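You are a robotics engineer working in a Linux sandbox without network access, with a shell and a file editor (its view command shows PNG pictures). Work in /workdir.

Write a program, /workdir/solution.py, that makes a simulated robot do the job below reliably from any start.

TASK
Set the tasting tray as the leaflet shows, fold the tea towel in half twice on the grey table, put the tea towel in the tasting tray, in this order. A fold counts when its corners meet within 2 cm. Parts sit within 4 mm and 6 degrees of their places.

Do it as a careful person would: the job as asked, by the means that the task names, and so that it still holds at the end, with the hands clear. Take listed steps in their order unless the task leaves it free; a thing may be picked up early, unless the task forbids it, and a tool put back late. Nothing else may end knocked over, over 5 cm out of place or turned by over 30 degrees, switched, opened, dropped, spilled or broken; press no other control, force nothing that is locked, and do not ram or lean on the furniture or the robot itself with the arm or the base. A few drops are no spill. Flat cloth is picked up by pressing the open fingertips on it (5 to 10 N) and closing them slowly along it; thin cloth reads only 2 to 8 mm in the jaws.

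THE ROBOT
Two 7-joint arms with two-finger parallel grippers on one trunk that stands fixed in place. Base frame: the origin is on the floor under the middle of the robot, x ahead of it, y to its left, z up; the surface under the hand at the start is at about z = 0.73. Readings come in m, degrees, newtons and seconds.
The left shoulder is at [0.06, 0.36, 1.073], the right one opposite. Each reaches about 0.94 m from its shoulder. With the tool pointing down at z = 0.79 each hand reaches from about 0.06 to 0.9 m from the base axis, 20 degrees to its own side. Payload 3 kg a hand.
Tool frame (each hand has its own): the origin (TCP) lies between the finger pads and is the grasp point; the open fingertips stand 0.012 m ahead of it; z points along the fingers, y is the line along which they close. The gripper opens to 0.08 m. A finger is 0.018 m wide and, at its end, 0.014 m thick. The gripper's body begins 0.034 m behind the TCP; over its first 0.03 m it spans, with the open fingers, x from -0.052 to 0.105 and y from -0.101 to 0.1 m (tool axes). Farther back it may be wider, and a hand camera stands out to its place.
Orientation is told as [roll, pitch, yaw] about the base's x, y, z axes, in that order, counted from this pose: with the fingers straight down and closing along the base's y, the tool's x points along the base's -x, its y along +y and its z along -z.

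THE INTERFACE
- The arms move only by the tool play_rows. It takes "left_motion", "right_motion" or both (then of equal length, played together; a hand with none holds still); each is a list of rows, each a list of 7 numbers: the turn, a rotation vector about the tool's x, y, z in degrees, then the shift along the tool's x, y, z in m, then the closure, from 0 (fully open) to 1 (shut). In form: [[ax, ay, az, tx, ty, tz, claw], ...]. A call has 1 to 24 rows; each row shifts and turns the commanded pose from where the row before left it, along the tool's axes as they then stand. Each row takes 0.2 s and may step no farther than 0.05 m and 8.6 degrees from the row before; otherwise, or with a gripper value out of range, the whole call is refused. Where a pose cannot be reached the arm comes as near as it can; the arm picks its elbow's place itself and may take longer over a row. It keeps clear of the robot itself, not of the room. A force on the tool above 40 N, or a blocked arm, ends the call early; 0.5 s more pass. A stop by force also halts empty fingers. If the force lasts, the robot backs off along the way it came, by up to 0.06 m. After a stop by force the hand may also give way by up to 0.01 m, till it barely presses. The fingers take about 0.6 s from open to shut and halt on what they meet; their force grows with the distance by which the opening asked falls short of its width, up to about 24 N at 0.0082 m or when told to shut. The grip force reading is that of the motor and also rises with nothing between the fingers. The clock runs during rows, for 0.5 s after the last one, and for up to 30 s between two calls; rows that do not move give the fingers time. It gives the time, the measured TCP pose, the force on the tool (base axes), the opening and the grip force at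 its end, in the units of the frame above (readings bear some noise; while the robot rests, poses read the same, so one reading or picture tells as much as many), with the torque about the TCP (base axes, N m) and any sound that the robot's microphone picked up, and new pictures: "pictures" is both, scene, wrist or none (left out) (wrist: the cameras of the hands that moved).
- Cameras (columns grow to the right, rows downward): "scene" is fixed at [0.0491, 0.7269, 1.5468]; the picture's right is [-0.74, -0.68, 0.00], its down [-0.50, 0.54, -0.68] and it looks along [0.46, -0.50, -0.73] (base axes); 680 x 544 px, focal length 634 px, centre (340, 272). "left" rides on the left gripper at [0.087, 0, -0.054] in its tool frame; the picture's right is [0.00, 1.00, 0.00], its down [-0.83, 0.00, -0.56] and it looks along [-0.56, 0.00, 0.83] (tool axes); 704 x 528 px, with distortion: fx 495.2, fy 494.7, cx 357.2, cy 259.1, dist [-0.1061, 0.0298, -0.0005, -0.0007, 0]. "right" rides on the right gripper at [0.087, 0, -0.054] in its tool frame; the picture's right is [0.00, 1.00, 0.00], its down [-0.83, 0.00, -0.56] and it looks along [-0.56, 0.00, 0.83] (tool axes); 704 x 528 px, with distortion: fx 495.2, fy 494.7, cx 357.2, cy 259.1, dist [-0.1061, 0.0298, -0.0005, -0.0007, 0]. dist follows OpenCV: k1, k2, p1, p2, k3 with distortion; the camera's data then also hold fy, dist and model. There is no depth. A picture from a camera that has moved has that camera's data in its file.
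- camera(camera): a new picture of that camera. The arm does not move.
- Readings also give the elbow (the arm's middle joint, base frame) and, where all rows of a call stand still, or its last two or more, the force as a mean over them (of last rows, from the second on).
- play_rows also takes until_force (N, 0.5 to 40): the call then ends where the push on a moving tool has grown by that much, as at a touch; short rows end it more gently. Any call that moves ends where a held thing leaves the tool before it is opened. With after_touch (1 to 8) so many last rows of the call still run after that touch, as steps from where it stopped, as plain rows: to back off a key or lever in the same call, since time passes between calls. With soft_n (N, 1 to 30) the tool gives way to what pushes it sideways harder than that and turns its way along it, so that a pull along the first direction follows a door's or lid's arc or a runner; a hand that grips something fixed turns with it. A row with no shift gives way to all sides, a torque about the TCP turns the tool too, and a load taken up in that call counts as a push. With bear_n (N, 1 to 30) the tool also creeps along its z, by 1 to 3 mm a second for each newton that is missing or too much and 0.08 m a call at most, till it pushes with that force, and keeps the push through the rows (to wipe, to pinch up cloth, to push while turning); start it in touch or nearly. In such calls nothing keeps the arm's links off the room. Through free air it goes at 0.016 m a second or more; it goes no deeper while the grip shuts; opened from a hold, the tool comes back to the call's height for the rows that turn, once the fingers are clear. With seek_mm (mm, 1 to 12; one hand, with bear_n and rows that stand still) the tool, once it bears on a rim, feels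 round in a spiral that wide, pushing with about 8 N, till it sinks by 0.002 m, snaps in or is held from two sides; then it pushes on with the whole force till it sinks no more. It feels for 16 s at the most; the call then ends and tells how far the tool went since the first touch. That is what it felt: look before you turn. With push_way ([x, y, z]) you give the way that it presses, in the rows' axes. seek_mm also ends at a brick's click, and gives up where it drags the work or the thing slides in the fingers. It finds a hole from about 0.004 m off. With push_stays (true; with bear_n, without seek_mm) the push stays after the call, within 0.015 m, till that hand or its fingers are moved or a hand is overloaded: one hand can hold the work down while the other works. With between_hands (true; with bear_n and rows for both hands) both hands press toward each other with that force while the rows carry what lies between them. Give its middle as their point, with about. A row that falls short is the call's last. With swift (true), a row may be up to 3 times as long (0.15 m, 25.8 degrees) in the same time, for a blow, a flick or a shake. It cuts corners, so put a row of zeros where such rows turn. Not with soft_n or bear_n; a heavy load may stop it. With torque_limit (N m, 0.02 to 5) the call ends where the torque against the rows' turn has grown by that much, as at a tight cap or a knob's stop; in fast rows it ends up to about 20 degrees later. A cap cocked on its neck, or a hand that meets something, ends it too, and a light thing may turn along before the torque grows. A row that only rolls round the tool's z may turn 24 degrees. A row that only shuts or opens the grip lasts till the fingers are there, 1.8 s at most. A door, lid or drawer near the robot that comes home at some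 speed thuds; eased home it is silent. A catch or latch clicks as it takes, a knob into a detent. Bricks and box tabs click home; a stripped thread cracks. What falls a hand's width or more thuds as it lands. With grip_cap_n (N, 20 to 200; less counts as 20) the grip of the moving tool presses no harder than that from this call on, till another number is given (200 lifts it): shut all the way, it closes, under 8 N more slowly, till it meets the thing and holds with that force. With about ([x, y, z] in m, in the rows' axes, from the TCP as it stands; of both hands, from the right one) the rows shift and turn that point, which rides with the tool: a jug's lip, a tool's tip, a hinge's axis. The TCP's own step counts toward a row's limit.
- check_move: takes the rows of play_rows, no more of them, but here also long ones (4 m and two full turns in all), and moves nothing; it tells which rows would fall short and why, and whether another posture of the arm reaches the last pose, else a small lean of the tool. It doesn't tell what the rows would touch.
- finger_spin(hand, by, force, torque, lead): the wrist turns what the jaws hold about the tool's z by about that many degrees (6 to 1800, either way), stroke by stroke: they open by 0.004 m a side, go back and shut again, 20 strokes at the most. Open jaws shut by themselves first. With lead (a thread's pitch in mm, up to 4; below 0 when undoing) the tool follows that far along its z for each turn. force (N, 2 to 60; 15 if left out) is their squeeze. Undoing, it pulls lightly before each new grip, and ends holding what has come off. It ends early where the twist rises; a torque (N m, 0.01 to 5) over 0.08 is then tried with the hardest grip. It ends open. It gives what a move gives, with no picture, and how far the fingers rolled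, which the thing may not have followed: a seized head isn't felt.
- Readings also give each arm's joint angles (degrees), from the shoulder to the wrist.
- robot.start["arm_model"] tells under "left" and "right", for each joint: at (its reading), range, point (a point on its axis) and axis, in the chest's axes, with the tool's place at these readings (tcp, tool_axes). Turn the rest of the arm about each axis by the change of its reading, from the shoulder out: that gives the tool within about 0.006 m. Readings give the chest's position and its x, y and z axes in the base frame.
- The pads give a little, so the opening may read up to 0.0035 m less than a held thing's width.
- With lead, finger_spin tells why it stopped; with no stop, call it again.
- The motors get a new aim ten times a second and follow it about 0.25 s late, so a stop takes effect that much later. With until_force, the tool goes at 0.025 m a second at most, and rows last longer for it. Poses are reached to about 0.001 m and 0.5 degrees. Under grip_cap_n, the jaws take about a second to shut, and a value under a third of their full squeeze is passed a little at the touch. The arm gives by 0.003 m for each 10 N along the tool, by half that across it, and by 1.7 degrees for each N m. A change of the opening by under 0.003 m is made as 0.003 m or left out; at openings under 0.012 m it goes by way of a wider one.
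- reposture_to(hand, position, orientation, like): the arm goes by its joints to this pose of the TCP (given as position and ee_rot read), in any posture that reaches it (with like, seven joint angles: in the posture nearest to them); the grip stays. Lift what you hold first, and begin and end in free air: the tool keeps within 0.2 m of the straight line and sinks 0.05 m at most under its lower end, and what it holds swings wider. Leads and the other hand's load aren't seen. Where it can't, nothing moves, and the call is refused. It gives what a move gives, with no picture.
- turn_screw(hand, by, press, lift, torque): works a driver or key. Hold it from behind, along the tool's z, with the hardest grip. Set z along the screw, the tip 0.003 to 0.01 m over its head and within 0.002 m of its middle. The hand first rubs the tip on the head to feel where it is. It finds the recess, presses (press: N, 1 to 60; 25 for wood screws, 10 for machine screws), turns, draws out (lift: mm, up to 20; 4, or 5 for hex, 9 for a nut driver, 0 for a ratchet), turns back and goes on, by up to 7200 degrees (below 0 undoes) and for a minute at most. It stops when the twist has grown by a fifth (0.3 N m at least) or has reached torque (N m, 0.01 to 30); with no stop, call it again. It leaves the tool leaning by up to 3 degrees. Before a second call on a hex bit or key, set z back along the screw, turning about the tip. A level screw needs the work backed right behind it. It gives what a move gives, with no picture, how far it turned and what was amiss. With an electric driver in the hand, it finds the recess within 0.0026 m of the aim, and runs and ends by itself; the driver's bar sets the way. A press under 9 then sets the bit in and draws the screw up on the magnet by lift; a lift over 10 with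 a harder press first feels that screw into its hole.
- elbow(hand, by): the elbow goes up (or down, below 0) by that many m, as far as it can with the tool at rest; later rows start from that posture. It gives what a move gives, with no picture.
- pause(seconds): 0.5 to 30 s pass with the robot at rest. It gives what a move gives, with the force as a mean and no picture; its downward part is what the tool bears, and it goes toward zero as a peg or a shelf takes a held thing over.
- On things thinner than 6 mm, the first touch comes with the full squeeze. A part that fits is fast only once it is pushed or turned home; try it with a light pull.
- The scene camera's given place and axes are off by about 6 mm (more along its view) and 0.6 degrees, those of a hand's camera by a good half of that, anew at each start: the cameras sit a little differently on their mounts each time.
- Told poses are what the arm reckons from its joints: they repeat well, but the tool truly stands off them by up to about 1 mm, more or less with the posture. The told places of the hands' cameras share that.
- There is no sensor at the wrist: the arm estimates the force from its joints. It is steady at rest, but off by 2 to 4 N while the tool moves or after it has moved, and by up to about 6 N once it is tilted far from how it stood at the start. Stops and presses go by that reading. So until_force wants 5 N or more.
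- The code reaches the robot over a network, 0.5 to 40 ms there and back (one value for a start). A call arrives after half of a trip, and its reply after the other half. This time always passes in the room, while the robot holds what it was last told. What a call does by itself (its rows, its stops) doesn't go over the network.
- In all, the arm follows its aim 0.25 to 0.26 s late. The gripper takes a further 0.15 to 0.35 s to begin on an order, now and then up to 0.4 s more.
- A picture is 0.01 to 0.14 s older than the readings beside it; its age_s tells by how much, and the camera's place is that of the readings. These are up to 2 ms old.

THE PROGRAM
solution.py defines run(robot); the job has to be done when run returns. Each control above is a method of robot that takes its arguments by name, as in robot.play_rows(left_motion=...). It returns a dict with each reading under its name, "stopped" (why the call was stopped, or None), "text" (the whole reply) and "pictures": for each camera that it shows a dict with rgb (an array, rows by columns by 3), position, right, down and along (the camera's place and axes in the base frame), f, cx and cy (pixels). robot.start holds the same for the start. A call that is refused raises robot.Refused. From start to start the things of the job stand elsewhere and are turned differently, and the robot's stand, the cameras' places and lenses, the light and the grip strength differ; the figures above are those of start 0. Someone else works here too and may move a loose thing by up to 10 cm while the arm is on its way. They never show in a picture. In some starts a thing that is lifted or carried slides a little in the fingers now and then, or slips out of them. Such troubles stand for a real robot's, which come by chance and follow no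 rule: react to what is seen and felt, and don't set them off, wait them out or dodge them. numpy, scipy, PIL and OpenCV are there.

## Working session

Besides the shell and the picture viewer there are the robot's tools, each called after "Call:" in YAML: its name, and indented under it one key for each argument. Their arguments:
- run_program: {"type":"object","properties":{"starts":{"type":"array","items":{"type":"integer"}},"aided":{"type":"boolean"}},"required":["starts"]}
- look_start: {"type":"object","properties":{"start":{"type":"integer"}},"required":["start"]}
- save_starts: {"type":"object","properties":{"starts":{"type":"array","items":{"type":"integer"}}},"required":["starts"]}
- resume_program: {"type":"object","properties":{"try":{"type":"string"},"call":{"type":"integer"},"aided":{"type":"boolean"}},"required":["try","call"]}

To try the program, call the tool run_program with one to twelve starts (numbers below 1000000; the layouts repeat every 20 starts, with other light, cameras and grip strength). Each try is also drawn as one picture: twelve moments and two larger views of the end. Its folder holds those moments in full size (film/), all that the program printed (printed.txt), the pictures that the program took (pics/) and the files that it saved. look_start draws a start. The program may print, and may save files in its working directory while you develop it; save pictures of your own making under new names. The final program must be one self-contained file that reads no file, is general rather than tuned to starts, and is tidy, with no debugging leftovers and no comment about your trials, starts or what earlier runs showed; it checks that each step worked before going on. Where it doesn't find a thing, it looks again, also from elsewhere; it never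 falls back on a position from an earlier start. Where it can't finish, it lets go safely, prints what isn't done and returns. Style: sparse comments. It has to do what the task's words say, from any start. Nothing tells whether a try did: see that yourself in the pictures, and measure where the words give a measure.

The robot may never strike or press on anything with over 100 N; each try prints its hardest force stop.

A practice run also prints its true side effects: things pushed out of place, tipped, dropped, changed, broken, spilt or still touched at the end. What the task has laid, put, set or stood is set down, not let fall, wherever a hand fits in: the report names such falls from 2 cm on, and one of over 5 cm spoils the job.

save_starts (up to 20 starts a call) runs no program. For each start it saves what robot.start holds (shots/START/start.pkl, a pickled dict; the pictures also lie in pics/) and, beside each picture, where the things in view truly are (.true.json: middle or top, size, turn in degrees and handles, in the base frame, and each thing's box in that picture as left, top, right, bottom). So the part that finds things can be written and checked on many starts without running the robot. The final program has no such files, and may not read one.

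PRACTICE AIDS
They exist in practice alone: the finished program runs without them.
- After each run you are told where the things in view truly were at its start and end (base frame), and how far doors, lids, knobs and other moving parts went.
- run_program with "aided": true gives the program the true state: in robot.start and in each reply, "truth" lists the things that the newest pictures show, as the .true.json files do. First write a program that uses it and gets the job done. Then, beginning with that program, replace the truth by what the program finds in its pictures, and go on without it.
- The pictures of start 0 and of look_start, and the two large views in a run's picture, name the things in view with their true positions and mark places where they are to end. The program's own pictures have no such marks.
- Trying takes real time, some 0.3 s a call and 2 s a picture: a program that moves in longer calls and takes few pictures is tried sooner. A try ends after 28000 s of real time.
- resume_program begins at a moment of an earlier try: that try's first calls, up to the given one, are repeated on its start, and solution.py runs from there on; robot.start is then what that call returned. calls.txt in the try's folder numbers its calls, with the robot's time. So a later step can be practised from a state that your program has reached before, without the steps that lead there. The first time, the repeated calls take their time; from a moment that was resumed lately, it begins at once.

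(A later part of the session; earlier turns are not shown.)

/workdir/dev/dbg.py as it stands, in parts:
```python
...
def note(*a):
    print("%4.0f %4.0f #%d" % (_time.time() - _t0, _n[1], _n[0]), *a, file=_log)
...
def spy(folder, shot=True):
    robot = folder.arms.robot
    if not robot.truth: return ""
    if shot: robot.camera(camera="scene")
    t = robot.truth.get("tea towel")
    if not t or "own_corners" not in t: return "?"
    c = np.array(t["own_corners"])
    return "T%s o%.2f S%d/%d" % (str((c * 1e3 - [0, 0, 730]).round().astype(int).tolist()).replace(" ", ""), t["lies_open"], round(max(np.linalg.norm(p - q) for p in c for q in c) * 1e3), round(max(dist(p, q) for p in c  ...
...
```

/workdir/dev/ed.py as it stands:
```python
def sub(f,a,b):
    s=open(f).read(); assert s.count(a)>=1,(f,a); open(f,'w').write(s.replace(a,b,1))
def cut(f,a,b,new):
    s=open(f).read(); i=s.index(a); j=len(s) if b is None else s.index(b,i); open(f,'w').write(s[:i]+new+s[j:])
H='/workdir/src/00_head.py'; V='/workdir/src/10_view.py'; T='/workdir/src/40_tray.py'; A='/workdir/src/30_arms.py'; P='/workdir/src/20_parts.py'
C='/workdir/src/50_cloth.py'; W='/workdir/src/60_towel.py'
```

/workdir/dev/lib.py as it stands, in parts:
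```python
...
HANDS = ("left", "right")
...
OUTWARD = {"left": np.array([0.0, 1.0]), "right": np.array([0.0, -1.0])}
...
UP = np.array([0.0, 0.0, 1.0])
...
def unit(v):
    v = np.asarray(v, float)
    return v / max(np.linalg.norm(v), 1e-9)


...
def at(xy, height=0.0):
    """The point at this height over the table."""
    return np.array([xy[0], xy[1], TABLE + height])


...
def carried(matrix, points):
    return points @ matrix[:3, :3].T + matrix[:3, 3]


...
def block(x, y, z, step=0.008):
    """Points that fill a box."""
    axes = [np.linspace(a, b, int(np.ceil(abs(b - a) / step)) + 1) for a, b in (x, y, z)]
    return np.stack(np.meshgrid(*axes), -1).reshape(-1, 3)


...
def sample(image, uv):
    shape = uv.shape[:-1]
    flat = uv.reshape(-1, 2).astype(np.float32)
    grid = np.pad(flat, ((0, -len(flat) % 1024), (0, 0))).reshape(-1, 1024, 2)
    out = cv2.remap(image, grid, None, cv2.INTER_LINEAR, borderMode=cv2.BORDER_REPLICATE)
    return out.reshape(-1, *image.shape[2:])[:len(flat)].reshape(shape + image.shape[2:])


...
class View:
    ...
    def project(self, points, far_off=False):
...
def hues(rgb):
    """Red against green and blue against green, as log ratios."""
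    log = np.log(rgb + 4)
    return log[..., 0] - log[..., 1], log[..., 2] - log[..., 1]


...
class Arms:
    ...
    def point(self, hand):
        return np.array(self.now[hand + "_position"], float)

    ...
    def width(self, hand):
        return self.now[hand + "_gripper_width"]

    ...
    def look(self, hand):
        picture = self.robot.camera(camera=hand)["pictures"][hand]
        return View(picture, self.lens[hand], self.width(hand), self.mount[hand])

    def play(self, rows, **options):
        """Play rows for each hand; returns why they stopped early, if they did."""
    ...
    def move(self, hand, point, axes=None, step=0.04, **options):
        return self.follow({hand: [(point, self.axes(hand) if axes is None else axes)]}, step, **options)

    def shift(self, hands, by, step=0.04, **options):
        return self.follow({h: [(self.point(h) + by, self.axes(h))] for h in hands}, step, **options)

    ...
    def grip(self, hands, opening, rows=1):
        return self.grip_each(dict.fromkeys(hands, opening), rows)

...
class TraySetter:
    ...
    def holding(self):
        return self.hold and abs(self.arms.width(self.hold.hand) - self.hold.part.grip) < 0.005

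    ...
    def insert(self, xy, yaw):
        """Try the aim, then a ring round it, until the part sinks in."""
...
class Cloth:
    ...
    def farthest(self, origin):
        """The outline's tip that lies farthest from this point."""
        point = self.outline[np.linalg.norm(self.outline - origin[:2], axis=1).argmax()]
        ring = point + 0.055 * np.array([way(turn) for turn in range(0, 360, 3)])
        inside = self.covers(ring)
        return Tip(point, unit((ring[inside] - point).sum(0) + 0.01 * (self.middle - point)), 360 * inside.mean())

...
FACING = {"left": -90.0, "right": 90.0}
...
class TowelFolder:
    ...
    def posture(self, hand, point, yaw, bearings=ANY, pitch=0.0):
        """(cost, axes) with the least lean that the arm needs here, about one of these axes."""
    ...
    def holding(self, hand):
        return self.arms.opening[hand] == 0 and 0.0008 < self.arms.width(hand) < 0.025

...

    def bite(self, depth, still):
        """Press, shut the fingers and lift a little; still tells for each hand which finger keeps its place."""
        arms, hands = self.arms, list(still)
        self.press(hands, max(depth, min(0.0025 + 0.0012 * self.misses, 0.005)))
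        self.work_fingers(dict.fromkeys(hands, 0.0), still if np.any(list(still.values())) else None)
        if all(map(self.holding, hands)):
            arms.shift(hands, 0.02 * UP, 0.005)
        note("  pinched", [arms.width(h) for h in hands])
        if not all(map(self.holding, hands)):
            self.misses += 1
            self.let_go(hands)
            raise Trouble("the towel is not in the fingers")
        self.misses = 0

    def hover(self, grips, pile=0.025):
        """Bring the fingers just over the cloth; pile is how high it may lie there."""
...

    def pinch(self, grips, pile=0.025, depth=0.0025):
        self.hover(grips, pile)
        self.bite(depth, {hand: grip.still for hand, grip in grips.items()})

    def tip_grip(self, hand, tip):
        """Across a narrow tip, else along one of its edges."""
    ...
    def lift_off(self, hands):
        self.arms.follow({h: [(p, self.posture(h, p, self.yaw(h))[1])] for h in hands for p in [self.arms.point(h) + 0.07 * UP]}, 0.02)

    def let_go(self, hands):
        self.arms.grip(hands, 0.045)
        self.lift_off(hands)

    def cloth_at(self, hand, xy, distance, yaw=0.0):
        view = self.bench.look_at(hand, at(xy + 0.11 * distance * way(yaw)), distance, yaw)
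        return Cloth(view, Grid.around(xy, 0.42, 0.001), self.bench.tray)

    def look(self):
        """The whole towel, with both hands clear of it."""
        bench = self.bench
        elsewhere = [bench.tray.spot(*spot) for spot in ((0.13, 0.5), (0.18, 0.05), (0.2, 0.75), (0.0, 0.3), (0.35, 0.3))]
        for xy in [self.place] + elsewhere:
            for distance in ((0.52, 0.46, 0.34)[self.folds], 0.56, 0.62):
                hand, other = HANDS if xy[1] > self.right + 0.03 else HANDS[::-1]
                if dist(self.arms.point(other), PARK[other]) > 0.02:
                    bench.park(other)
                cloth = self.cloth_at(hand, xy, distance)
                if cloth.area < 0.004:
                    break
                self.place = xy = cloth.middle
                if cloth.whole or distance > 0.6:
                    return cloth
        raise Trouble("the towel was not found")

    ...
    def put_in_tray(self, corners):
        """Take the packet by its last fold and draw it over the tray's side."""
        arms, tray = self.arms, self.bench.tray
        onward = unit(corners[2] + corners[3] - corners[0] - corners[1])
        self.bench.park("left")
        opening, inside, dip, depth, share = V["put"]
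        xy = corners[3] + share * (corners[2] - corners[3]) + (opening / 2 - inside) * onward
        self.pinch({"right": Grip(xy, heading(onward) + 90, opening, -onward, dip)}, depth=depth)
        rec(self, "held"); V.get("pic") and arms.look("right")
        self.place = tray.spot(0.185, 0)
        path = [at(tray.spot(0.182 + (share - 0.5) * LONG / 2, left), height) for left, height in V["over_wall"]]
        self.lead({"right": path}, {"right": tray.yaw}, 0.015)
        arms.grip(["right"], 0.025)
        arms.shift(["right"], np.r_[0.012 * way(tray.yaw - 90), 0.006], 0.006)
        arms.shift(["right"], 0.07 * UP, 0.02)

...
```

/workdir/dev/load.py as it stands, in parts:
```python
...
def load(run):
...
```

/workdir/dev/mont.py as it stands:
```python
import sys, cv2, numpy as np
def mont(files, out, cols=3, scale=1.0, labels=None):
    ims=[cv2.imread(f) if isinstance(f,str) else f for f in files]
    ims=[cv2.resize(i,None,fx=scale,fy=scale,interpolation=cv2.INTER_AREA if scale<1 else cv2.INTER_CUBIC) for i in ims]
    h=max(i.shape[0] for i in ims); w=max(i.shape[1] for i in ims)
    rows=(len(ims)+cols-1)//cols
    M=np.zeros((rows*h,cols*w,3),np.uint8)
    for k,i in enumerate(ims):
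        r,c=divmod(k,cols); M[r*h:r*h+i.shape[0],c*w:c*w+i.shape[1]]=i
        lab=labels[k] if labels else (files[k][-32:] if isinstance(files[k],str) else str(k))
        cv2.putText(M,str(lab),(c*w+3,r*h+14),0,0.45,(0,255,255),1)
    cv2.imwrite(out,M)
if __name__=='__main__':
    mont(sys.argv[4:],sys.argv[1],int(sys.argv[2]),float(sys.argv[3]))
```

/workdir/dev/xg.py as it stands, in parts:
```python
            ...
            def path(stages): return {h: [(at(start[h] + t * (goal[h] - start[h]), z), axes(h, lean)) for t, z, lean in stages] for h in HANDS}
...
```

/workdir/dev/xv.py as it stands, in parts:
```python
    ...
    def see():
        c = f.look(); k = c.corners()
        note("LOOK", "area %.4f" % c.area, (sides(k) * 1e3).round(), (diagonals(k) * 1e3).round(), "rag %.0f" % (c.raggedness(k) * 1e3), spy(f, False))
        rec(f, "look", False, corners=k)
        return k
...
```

View /workdir/view/a.png

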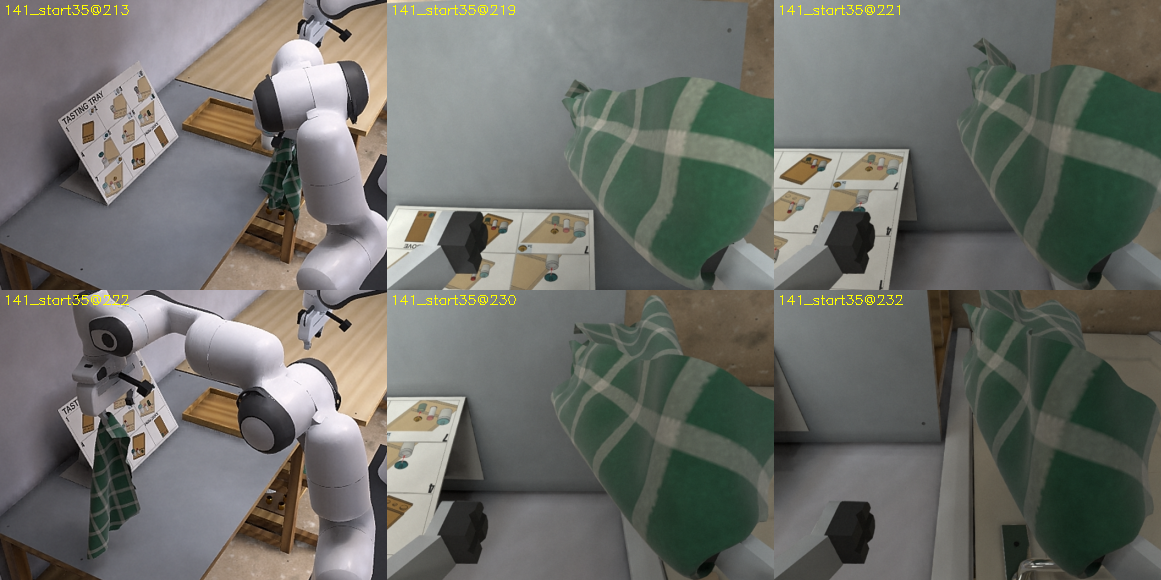

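```bash
cd /workdir; cat dev/load.py | head -50; cat rs rx; cat dev/xv.py; cat dev/mkstates.py; for r in runs/14[0-4]_start* runs/13[3-9]_start*; do python3 - $r <<'P'
import sys,json,numpy as np
try: L=[json.loads(l) for l in open(sys.argv[1]+'/data.txt')]
except Exception: sys.exit()
def S(T):
    c=np.array(T); return round(max(np.linalg.norm(p-q) for p in c for q in c)*1e3), round(max(np.linalg.norm((p-q)[:2]) for p in c for q in c)*1e3)
for i,d in enumerate(L):
    if d['tag']=='held' and i and L[i-1].get('folds')==2 and i+1<len(L) and d['T']:
        print(sys.argv[1][5:], 'w',d['right'][6], S(L[i-1]['T']), S(d['T']), S(L[i+1]['T']))
P
done
```

```text
import sys,os,re,json,cv2,numpy as np
sys.path.insert(0,'/workdir/dev')
from lib import *
from mont import mont
np.set_printoptions(precision=1,suppress=True,linewidth=220)
def nums(s): return np.array([float(x) for x in s.replace(',',' ').split()])
class Shot:
    def view(s):
        j=json.load(open(s.file[:-4]+'.json')); j['rgb']=cv2.imread(s.file)[...,::-1]
        v=View(j,s.lens,s.w,s.mount); v.tcp=v.hand[:3,3]; v.axes=v.hand[:3,:3]; return v
def load(run):
    d=f'/workdir/runs/{run}'
    fs=[f for f in sorted(os.listdir(d+'/pics'),key=lambda f:int(f.split('_')[0])) if f.endswith('.png') and not f.startswith('000')]
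    mount={h:np.zeros(6) for h in HANDS}
    log=open(d+'/log.txt').read().splitlines()
    for l in log:
        m=re.search(r'mount (\w+) \[([^]]*)\]',l)
        if m: mount[m[1]]=nums(m[2])*1e-3
    last={}; out={}
    fs=fs[-sum(' camera {' in l for l in open(d+'/trace.txt')):]
    import pickle
    k=int(run.split('start')[1])
    if os.path.exists(d+'/lens.pkl'): lens=pickle.load(open(d+'/lens.pkl','rb'))
    else:
        class R: start=pickle.load(open(f'/workdir/shots/{k}/start.pkl','rb'))
        lens=Arms(R).lens
    for l in open(d+'/trace.txt'):
        for m in re.finditer(r'([LR])\[\d+ \[[^]]*\] c[\d.]+\] p\[([^]]*)\] r\[([^]]*)\] f\[[^]]*\] w([\d.]+)',l):
            last['left' if m[1]=='L' else 'right']=(nums(m[2]),nums(m[3]),float(m[4]))
        m=re.match(r"#(\d+) [\d.]+ camera \{'camera': '(\w+)'",l)
        if m:
            s=Shot(); s.file=f'{d}/pics/{fs.pop(0)}'; s.hand=m[2]
            if m[2] in last:
                s.p,s.r,s.w=last[m[2]]; s.mount=mount[m[2]]; s.lens=lens[m[2]]; out[int(m[1])]=s
    return out,log
#!/bin/bash
# rs RUN STEPS [extra python]: build a towel-only resume program
cd /workdir; echo "RUN='$1'; STEPS=$2; VV={}; PLACE=None; FOLDS=0; AFTER=''; BEFORE=''; $3" > /tmp/cfg.py; ./mk dev/dbg.py dev/states.py dev/x1.py /tmp/cfg.py
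#!/bin/bash
# rx FILE [python]: build a resume experiment
cd /workdir; echo "RUN='012_start3'; $2" > /tmp/cfg.py; ./mk dev/dbg.py dev/states.py $1 /tmp/cfg.py
def run(robot):
    b = restore(robot, RUN)
    f = TowelFolder(b)
    t = b.arms.robot.truth.get("tea towel")
    f.place = f.flat_place
    def see():
        c = f.look(); k = c.corners()
        note("LOOK", "area %.4f" % c.area, (sides(k) * 1e3).round(), (diagonals(k) * 1e3).round(), "rag %.0f" % (c.raggedness(k) * 1e3), spy(f, False))
        rec(f, "look", False, corners=k)
        return k
    try:
        exec(DO, globals(), locals())
    except Trouble as t:
        note("TROUBLE", t)
import pickle,glob,sys,re
out={}
for f in sorted(glob.glob('/workdir/runs/*_start*/state.pkl')):
    row,yaw,near,leaf,mount,n=pickle.load(open(f,'rb'))
    if near is None or leaf is None: continue
    run=f.split('/')[3]
    out[run]=(row.tolist(),float(yaw),tuple(map(float,near)),tuple(map(float,leaf)),{h:m.tolist() for h,m in mount.items()})

open('/workdir/dev/states.py','w').write('STATES = '+repr(out)+'''
def restore(robot, run):
    robot = Traced(robot)
    if not all(h in (robot.start.get("pictures") or {}) for h in HANDS):
        robot.start = dict(robot.start, pictures={h: robot.camera(camera=h)["pictures"][h] for h in HANDS})
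    bench = Bench(robot)
    _pickle.dump(bench.arms.lens, open("lens.pkl", "wb"))
    row, yaw, bench.near_edge, bench.leaflet, mount = STATES[run]
    bench.tray, bench.seated = Tray(np.array(row), yaw), list(LEAFLET_ORDER)
    for h in HANDS:
        bench.arms.mount[h][:] = mount[h]

    return bench
def towel(bench, shot=True):
    if shot: bench.arms.robot.camera(camera="scene")
    t = bench.arms.robot.truth["tea towel"]
    c = np.array(t["own_corners"])
    note("  TOWEL", c.round(3).tolist(), t["lies_open"], {k: v for k, v in t.items() if k not in ("name", "own_corners", "lies_open", "corners", "box", "centre")})
    return c
''')
141_start23 w 0.0109 (51, 51) (50, 50) (203, 203)
141_start24 w 0.0067 (14, 14) (15, 15) (18, 18)
144_start25 w 0.004 (15, 11) (18, 12) (18, 17)
144_start30 w 0.0047 (18, 9) (20, 10) (22, 16)
144_start32 w 0.0061 (13, 9) (12, 8) (24, 23)
144_start34 w 0.0047 (19, 9) (21, 13) (18, 13)
133_start17 w 0.0032 (9, 8) (12, 11) (29, 20)
134_start17 w 0.0022 (9, 8) (9, 9) (49, 48)
135_start17 w 0.004 (9, 8) (13, 10) (13, 11)
136_start17 w 0.0043 (9, 8) (11, 10) (8, 8)
137_start17 w 0.004 (9, 8) (13, 10) (12, 10)
138_start21 w 0.0056 (17, 9) (16, 7) (22, 22)
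138_start22 w 0.0056 (14, 11) (14, 10) (21, 20)
138_start36 w 0.0065 (9, 4) (10, 4) (13, 13)
```

```bash
cd /workdir; cat dev/x1.py
```

```text
def run(robot):
    b = restore(robot, RUN)
    f = TowelFolder(b)
    V.update(VV)
    f.place = np.array(PLACE) if PLACE else f.flat_place
    f.folds = FOLDS; exec(BEFORE)
    for _ in range(STEPS):
        try:
            if f.step(): return
        except Trouble as t:
            note("TROUBLE", t); f.recover()
    c = f.look(); rec(f, "look", corners=c.corners(), rag=c.raggedness(c.corners()))
    exec(AFTER)
```

```bash
cd /workdir; cat > /tmp/p.py <<'P'
import sys,glob; sys.path.insert(0,'/workdir/dev')
from load import *
for d in sorted(glob.glob('/workdir/runs/14[14]_start*')):
    run=d.split('/')[-1]
    try: S,log=load(run)
    except Exception as e: print(run,e); continue
    out=[]
    for n,s in S.items():
        if s.w<.03 or n<150: continue
        view=s.view(); half=s.w/2
        pad = block((0.009, 0.009), (half + 0.002, half + 0.011), (-0.003, 0.009), 0.002)
        g=max(float((hues(sample(view.rgb, view.project(carried(view.hand, pad * [1, side, 1]))))[0] < -0.3).mean()) for side in (1,-1))
        out.append((round(g,2),n))
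    print(run,len(out),sorted(out)[::-1][:5])
P
python3 /tmp/p.py
```

```text
141_start23 30 [(0.0, 486), (0.0, 470), (0.0, 453), (0.0, 438), (0.0, 436)]
141_start24 31 [(0.0, 499), (0.0, 484), (0.0, 472), (0.0, 461), (0.0, 453)]
141_start27 31 [(0.0, 459), (0.0, 445), (0.0, 431), (0.0, 417), (0.0, 402)]
141_start33 24 [(0.0, 469), (0.0, 452), (0.0, 450), (0.0, 433), (0.0, 414)]
141_start35 17 [(1.0, 242), (1.0, 232), (1.0, 230), (1.0, 221), (1.0, 219)]
141_start49 40 [(0.0, 636), (0.0, 621), (0.0, 606), (0.0, 592), (0.0, 578)]
144_start25 31 [(0.0, 511), (0.0, 496), (0.0, 485), (0.0, 474), (0.0, 462)]
144_start28 21 [(0.0, 193), (0.0, 190), (0.0, 188), (0.0, 186), (0.0, 184)]
144_start30 33 [(0.0, 487), (0.0, 472), (0.0, 470), (0.0, 459), (0.0, 448)]
144_start32 37 [(0.0, 588), (0.0, 586), (0.0, 571), (0.0, 560), (0.0, 549)]
144_start34 36 [(0.0, 457), (0.0, 442), (0.0, 431), (0.0, 420), (0.0, 412)]
144_start51 27 [(0.0, 480), (0.0, 464), (0.0, 447), (0.0, 427), (0.0, 411)]
```

```bash
cd /workdir; python3 - <<'P'
import sys; sys.path.insert(0,'dev')
from ed import *
sub(W,'''        self.arms.grip(hands, 0.045)
        self.lift_off(hands)
''','''        self.arms.grip(hands, 0.045)
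        self.lift_off(hands)
        for hand in filter(self.snagged, hands):
            self.unhook(hand)

    def snagged(self, hand):
        """Whether green cloth hides one of the dark fingertips from the hand's camera."""
        view, half = self.arms.look(hand), self.arms.width(hand) / 2
        pad = block((0.009, 0.009), (half + 0.002, half + 0.011), (-0.003, 0.009), 0.002)
        colours = [sample(view.rgb, view.project(carried(view.hand, pad * [1, side, 1]))) for side in (-1, 1)]
        return max((hues(rgb)[0] < -0.3).mean() for rgb in colours) > 0.5

    def unhook(self, hand):
        """Hold the towel's tail with the other hand and draw the finger out of the cloth."""
        arms, other = self.arms, HANDS[hand == "left"]
        end = at((self.lane, self.right + 0.33) + 0.19 * OUTWARD[hand], 0.1)
        arms.move(hand, end, self.posture(hand, end, FACING[hand])[1])
        tail = self.cloth_at(other, end[:2] - 0.25 * OUTWARD[hand], 0.46).farthest(end)
        self.pinch(self.tip_grip(other, tail), 0.035)
        arms.shift([hand], 0.4 * unit(end - arms.point(other) + 0.3 * UP), until_force=15)
        self.let_go([other])
''')
sub(W,'''    def bite(self, depth, still):''','''    def bite(self, depth, still, least):''')
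sub(W,'''        if all(map(self.holding, hands)):
            arms.shift(hands, 0.02 * UP, 0.005)
        note("  pinched", [arms.width(h) for h in hands])
        if not all(map(self.holding, hands)):
''','''        enough = all(self.holding(hand) and arms.width(hand) > least for hand in hands)
        if enough:
            arms.shift(hands, 0.02 * UP, 0.005)
        note("  pinched", [arms.width(h) for h in hands])
        if not (enough and all(map(self.holding, hands))):
''')
sub(W,'''    def pinch(self, grips, pile=0.025, depth=0.0025):
        self.hover(grips, pile)
        self.bite(depth, {hand: grip.still for hand, grip in grips.items()})''','''    def pinch(self, grips, pile=0.025, depth=0.0025, least=0.0):
        self.hover(grips, pile)
        self.bite(depth, {hand: grip.still for hand, grip in grips.items()}, least)''')
sub(W,"-onward, dip)}, depth=depth)","-onward, dip)}, depth=depth, least=0.0035 * (self.misses < 2))")
sub(W,'''                if cloth.area < 0.004:
''','''                if cloth.area < 0.004 or (cloth.middle > [self.far + 0.1, self.right + 0.85]).any():
''')
P
python3 dev/mkstates.py
cat > /tmp/do.py <<'P'
RUN='141_start35'
DO='''
A=f.arms
A.grip(['left'],.045); f.lift_off(['left']); note('snag', f.snagged('left'))
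A.grip(['left'],.08)
z=[0]*7
A.play({'left':[[0,0,0,0,0,-.1,0],z,[0,0,0,0,0,.1,0],z]*3},swift=True); note('snag', f.snagged('left'), spy(f))
if f.snagged('left'):
    f.unhook('left'); note('snag', f.snagged('left'), spy(f))
see()
'''
P
./mk dev/dbg.py dev/states.py dev/xv.py /tmp/do.py
```

```text
(no output)
```

Call:
resume_program:
  try: "141_start35"
  call: 215
  aided: true

```text
start 35: the program ran to its end; ended at 314 s after 31 calls; force stops 0; side effects: none; picture: runs/146_start35/film.png
truly, at the start (base frame, m): tasting cup middle [0.544, -0.229, 0.763], turned 165.0 degrees; infuser basket middle [0.71, -0.243, 0.757], turned 91.0 degrees; cup lid middle [0.582, -0.136, 0.743], turned 103.0 degrees; sand timer middle [0.509, -0.152, 0.772], turned -153.0 degrees; leaf caddy middle [0.642, -0.265, 0.753], turned -81.0 degrees; caddy lid middle [0.679, -0.055, 0.742], turned 0.0 degrees; tea towel middle [0.654, 0.114, 0.751], its own corners [[0.528, 0.103, 0.731], [0.632, 0.069, 0.731], [0.788, 0.165, 0.767], [0.716, 0.074, 0.758]], 19% lying open; grey table top [0.73, -0.085, 0.73], turned -90.0 degrees; tasting tray top [0.693, -0.415, 0.736], turned -90.0 degrees; tasting tray middle [0.645, -0.415, 0.744], turned -90.0 degrees
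truly, at the end (base frame, m): tasting cup middle [0.508, -0.349, 0.769], turned 160.0 degrees; infuser basket middle [0.508, -0.349, 0.787], turned 91.0 degrees; cup lid middle [0.508, -0.35, 0.821], turned 53.0 degrees; sand timer middle [0.508, -0.422, 0.778], turned 127.0 degrees; leaf caddy middle [0.509, -0.488, 0.759], turned -61.0 degrees; caddy lid middle [0.509, -0.488, 0.787], turned 68.0 degrees; tea towel middle [0.709, 0.204, 0.741], its own corners [[0.598, 0.288, 0.733], [0.756, 0.387, 0.731], [0.727, -0.002, 0.731], [0.736, 0.158, 0.731]], 37% lying open; grey table top [0.73, -0.085, 0.73], turned -90.0 degrees; tasting tray top [0.693, -0.415, 0.736], turned -90.0 degrees; tasting tray middle [0.645, -0.415, 0.744], turned -90.0 degrees
```

```bash
cd /workdir; cat runs/146_start35/log.txt | cut -c1-200; cut -c1-200 runs/146_start35/trace.txt
```

```text
 219  261 #5 snag True
 228  266 #9 snag True T[[793,347,89],[790,393,1],[693,1,1],[737,176,1]] o0.28 S404/404
 233  270 #13   tip right [771.  39.] 123 9
 238  277 #17    press [(16.4, 5)]
 250  285 #20   pinched [0.003]
 276  305 #26 snag False T[[598,288,3],[756,387,1],[727,-2,1],[736,158,1]] o0.37 S390/390
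 282  314 #31 LOOK area 0.0491 [245. 370.  67. 316.] [321. 409.] rag 68 T[[598,288,3],[756,387,1],[727,-2,1],[736,158,1]] o0.37 S390/390
#1 0.0 camera {'camera': 'left'} 
#2 0.0 camera {'camera': 'right'} 
#3 259.9 play_rows L[1 [0. 0. 0.] c0.44] p[0.7056 0.3199 0.79  ] r[  0.1   0.  -89.9] f[-0.3  0.3  0.2] w0.0451 g0 {} 
#4 261.4 play_rows L[4 [ -0.    0.1 -70. ] c0.44] p[0.7054 0.32   0.86  ] r[  0.1   0.  -89.9] f[-0.7 -1.3  0.7] w0.0451 g0 {} 
#5 261.4 camera {'camera': 'left'} 
#6 262.6 play_rows L[1 [0. 0. 0.] c0.00] p[0.7055 0.32   0.8598] r[  0.1   0.  -89.9] f[-0.7 -1.1  0.6] w0.0799 g0 {} 
#7 265.6 play_rows L[12 [0. 0. 0.] c0.00] p[0.7054 0.3193 0.8602] r[  0.2   0.  -89.9] f[0.8 0.3 0.1] w0.0799 g0 {'swift': True} 
#8 265.6 camera {'camera': 'left'} 
#9 265.6 camera {'camera': 'scene'} 
#10 265.6 camera {'camera': 'left'} 
#11 267.4 play_rows L[5 [-107.6 -119.6   29.9] c0.00] p[0.5863 0.2121 0.8307] r[ -0.1  -0.2 -89.9] f[ 0.7 -1.8 -0.6] w0.0799 g0 {} 
#12 269.8 play_rows R[9 [-165.2  382.   -21.9] c0.00] p[ 0.5879 -0.0384  1.096 ] r[-0.1 20.1 -0.2] f[-1.1 -1.5  0.5] w0.0799 g0 {} 
#13 269.8 camera {'camera': 'right'} 
#14 272.2 play_rows R[8 [-191.8   75.3  262.9] c0.38] p[0.7544 0.0521 0.8168] r[ -0.1 -14.9   9. ] f[-2.2  1.2  0.9] w0.0500 g0 {} 
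#15 273.1 play_rows R[2 [ 9.5 -1.7 35.5] c0.38] p[0.7546 0.0499 0.7783] r[  0.  -15.2   9.5] f[-1.8 -0.7  1.4] w0.0500 g0 {} 
#16 276.1 play_rows R[12 [11.6  0.  42.8] c0.38] p[0.7553 0.0513 0.7469] r[  0.2 -15.2   9.4] f[-1.4  0.1  2.1] w0.0496 g0 {'until_force': 8} stopped in row 12 (right hand): the force on the tool chan
#17 276.8 play_rows R[1 [ 0.7 -0.   2.4] c0.38] p[0.7553 0.0509 0.7464] r[  0.3 -15.3   9.4] f[-1.3  1.2  4.6] w0.0500 g0 {} 
#18 277.9 play_rows R[1 [0. 0. 0.] c0.78] p[0.7546 0.0516 0.7467] r[  0.5 -15.4   9.3] f[-1.6  1.7  5.2] w0.0185 g1 {} 
#19 283.4 play_rows R[1 [0. 0. 0.] c1.00] p[0.7549 0.0511 0.7469] r[  0.5 -15.5   9.1] f[-1.8  1.4  5.3] w0.0037 g8 {} 
#20 284.9 play_rows R[5 [ -5.3   0.2 -19.3] c1.00] p[0.7551 0.0502 0.7636] r[  0.4 -15.3   9.1] f[-1.9  0.7 -0.3] w0.0030 g7 {} 
#21 301.4 play_rows L[10 [ 147.  -156.6 -337.5] c0.00] p[0.4297 0.3613 1.1674] r[ -0.2  -0.3 -89.9] f[-0.9 -0.9  0.2] w0.0799 g0 {'until_force': 15} 
#22 303.2 play_rows R[1 [0. 0. 0.] c0.44] p[0.7551 0.0504 0.7638] r[  0.4 -15.3   9.1] f[-1.6  0.8  1. ] w0.0451 g0 {} 
#23 304.7 play_rows R[4 [-19.3   4.8 -67. ] c0.44] p[0.7549 0.0501 0.8344] r[ 10.1 -17.2   7.7] f[-2.   1.2 -0.3] w0.0451 g0 {} 
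#24 304.7 camera {'camera': 'right'} 
#25 304.7 camera {'camera': 'left'} 
#26 304.7 camera {'camera': 'scene'} 
#27 309.3 play_rows R[16 [ 321.4 -408.4 -360.3] c0.44] p[ 0.4217 -0.4196  1.1014] r[0.1 0.1 0.3] f[-1.5  0.5 -0.4] w0.0451 g0 {} 
#28 312.3 play_rows L[12 [-295.1  -79.1  -25.1] c0.00] p[0.5808 0.0554 1.1541] r[ 0.3 20.1  0. ] f[-1.  -0.5  2. ] w0.0799 g0 {} 
#29 312.3 camera {'camera': 'left'} 
#30 314.4 play_rows L[4 [-24.7 150.9 -27.4] c0.00] p[0.6121 0.2063 1.1736] r[-0.2  9.9  0.2] f[-1.2 -0.6  0.8] w0.0799 g0 {} 
#31 314.4 camera {'camera': 'left'} 
```

```bash
cd /workdir; for d in runs/1[0-4]*_start*; do grep -E "LOOK 2" $d/log.txt 2>/dev/null | sed "s/^/${d#runs/} /" | sed 's/ *[0-9]* *[0-9]* #/ #/; s/area //; s/\. / /g; s/\.\]/]/g; s/ o[01]\...//' ; done | tail -42 | cut -c1-190
```

```text
125_start3 #403 LOOK 2 0.0333 True [229 146 224 156] [275 269] rag 12 T[[537,-243,10],[527,-265,14],[532,-246,13],[538,-249,11]] S24/24
125_start3 #420 LOOK 2 0.0253 True [126 146 124 173] [222 180] rag 44 T[[519,44,1],[518,133,14],[473,108,1],[614,40,1]] S157/157
125_start5 #419 LOOK 2 0.0318 True [134 223 149 226] [275 255] rag 10 T[[476,-50,1],[473,-39,1],[487,-54,1],[489,-51,8]] S21/21
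125_start5 #429 LOOK 2 0.0323 True [238 140 220 150] [261 280] rag 13 T[[576,-16,1],[587,-13,1],[572,-27,1],[575,-29,8]] S21/21
125_start5 #446 LOOK 2 0.0304 True [228 132 208 158] [260 263] rag 14 T[[571,-254,8],[582,-249,8],[574,-258,7],[574,-266,13]] S19/19
125_start5 #463 LOOK 2 0.0209 True [160  43 220 157] [187 224] rag 31 T[[561,134,1],[660,79,1],[559,13,4],[581,140,33]] S132/129
132_start17 #51 LOOK 2 0.0337 True [154 225 153 225] [276 269] rag 7 T[[474,-35,7],[478,-32,6],[481,-36,4],[477,-34,1]] S8/7
132_start17 #62 LOOK 2 0.0352 True [231 158 228 153] [275 279] rag 12 T[[575,-151,8],[578,-154,6],[573,-159,4],[575,-154,1]] S9/8
132_start17 #77 LOOK 2 0.0330 True [230 159 212 153] [265 275] rag 11 T[[581,-392,14],[582,-395,13],[579,-396,9],[587,-378,7]] S20/20
133_start17 #4 LOOK 2 0.0351 True [230 157 229 150] [275 278] rag 10 T[[575,-151,8],[578,-154,6],[573,-159,4],[575,-154,1]] S9/8
134_start17 #4 LOOK 2 0.0351 True [231 158 227 152] [275 279] rag 11 T[[575,-151,8],[578,-154,6],[573,-159,4],[575,-154,1]] S9/8
135_start17 #4 LOOK 2 0.0351 True [230 158 228 150] [275 278] rag 12 T[[575,-151,8],[578,-154,6],[573,-159,4],[575,-154,1]] S9/8
136_start17 #4 LOOK 2 0.0351 True [230 158 228 150] [275 278] rag 12 T[[575,-151,8],[578,-154,6],[573,-159,4],[575,-154,1]] S9/8
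137_start17 #4 LOOK 2 0.0351 True [231 158 227 152] [275 279] rag 11 T[[575,-151,8],[578,-154,6],[573,-159,4],[575,-154,1]] S9/8
138_start21 #447 LOOK 2 0.0333 True [155 222 148 221] [270 266] rag 7 T[[377,12,4],[374,17,1],[374,20,18],[378,14,6]] S17/9
138_start21 #458 LOOK 2 0.0337 True [225 155 223 147] [267 273] rag 5 T[[460,-104,4],[465,-102,1],[469,-103,18],[463,-105,6]] S17/9
138_start21 #473 LOOK 2 0.0299 True [235 157 214  91] [267 240] rag 27 T[[480,-337,12],[486,-335,9],[478,-352,20],[475,-354,9]] S22/22
138_start22 #450 LOOK 2 0.0332 True [151 221 148 219] [265 266] rag 4 T[[420,10,1],[427,12,3],[437,14,5],[423,19,19]] S20/17
138_start22 #462 LOOK 2 0.0339 True [224 154 227 147] [271 272] rag 7 T[[517,-102,1],[520,-107,3],[519,-113,4],[524,-106,13]] S14/11
138_start22 #477 LOOK 2 0.0321 True [219 154 189 159] [263 250] rag 16 T[[536,-327,7],[538,-334,11],[537,-346,12],[544,-345,13]] S21/20
138_start36 #440 LOOK 2 0.0334 True [153 222 147 226] [270 269] rag 6 T[[530,63,3],[527,62,1],[528,59,10],[531,61,7]] S10/4
138_start36 #451 LOOK 2 0.0341 True [228 155 226 149] [269 277] rag 5 T[[622,-53,3],[621,-51,1],[619,-51,10],[620,-54,7]] S9/4
138_start36 #466 LOOK 2 0.0309 True [214 156 203 151] [265 252] rag 19 T[[638,-288,9],[632,-279,9],[637,-289,14],[639,-290,12]] S13/13
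141_start23 #410 LOOK 2 0.0339 True [153 226 146 224] [273 267] rag 7 T[[423,114,3],[421,112,1],[432,116,5],[459,145,6]] S51/50
141_start23 #421 LOOK 2 0.0340 True [222 154 226 147] [266 274] rag 6 T[[519,-6,3],[517,-4,1],[522,-15,4],[550,-43,5]] S51/51
141_start23 #438 LOOK 2 0.0367 True [ 47 293 133 341] [319 332] rag 50 T[[577,-46,11],[580,-39,2],[550,-240,7],[567,-225,7]] S203/203
141_start23 #453 LOOK 2 0.0207 True [140 130 138 127] [178 200] rag 37 T[[518,146,1],[533,129,1],[499,154,8],[505,156,2]] S43/42
141_start24 #472 LOOK 2 0.0342 True [153 225 157 219] [271 271] rag 5 T[[374,109,1],[379,114,3],[369,113,6],[366,115,6]] S13/13
141_start24 #484 LOOK 2 0.0342 True [221 152 227 157] [271 273] rag 5 T[[471,-7,1],[476,-13,3],[475,-2,6],[477,1,6]] S14/14
141_start24 #499 LOOK 2 0.0297 True [217 155 208 161] [259 271] rag 36 T[[476,-238,7],[482,-255,9],[483,-249,12],[485,-249,14]] S18/18
144_start25 #485 LOOK 2 s2t1 0.0344 True [152 225 155 220] [273 268] rag 5 T[[466,114,10],[468,118,17],[475,115,5],[478,116,6]] S15/12
144_start25 #496 LOOK 2 s2t1 0.0347 True [220 153 225 156] [269 273] rag 4 T[[567,5,11],[570,3,18],[567,-4,5],[568,-6,6]] S15/11
144_start25 #511 LOOK 2 s2t1 0.0336 True [219 154 200 159] [265 258] rag 6 T[[573,-253,13],[579,-253,23],[572,-243,13],[574,-260,9]] S18/17
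144_start30 #459 LOOK 2 s2t1 0.0343 True [154 222 157 222] [271 271] rag 6 T[[415,64,1],[419,68,5],[411,65,6],[412,69,18]] S18/9
144_start30 #472 LOOK 2 s2t1 0.0339 True [223 153 226 154] [271 273] rag 6 T[[527,-45,1],[530,-50,5],[529,-41,6],[533,-43,18]] S18/9
144_start30 #487 LOOK 2 s2t1 0.0326 True [223 152 190 155] [261 252] rag 18 T[[527,-290,7],[531,-301,11],[527,-296,14],[535,-304,22]] S22/16
144_start32 #560 LOOK 2 s2t1 0.0343 True [154 227 150 227] [276 271] rag 9 T[[480,117,2],[476,119,1],[475,110,11],[476,114,9]] S13/9
144_start32 #571 LOOK 2 s2t1 0.0348 True [226 155 231 151] [272 278] rag 8 T[[579,-11,2],[580,-6,1],[572,-6,11],[575,-6,9]] S13/9
144_start32 #588 LOOK 2 s2t1 0.0317 True [221 154 208 160] [270 262] rag 29 T[[584,-257,8],[590,-243,11],[573,-259,16],[578,-257,15]] S24/23
144_start34 #431 LOOK 2 s2t1 0.0344 True [154 226 159 220] [273 273] rag 6 T[[422,-39,1],[425,-36,5],[417,-34,7],[418,-32,18]] S19/8
144_start34 #442 LOOK 2 s2t1 0.0364 True [233 158 234 162] [282 284] rag 9 T[[518,-148,1],[521,-151,4],[523,-142,6],[526,-143,18]] S19/9
144_start34 #457 LOOK 2 s2t1 0.0297 True [197 160 202 153] [258 250] rag 15 T[[545,-371,7],[545,-378,10],[550,-373,10],[550,-383,19]] S18/13
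```

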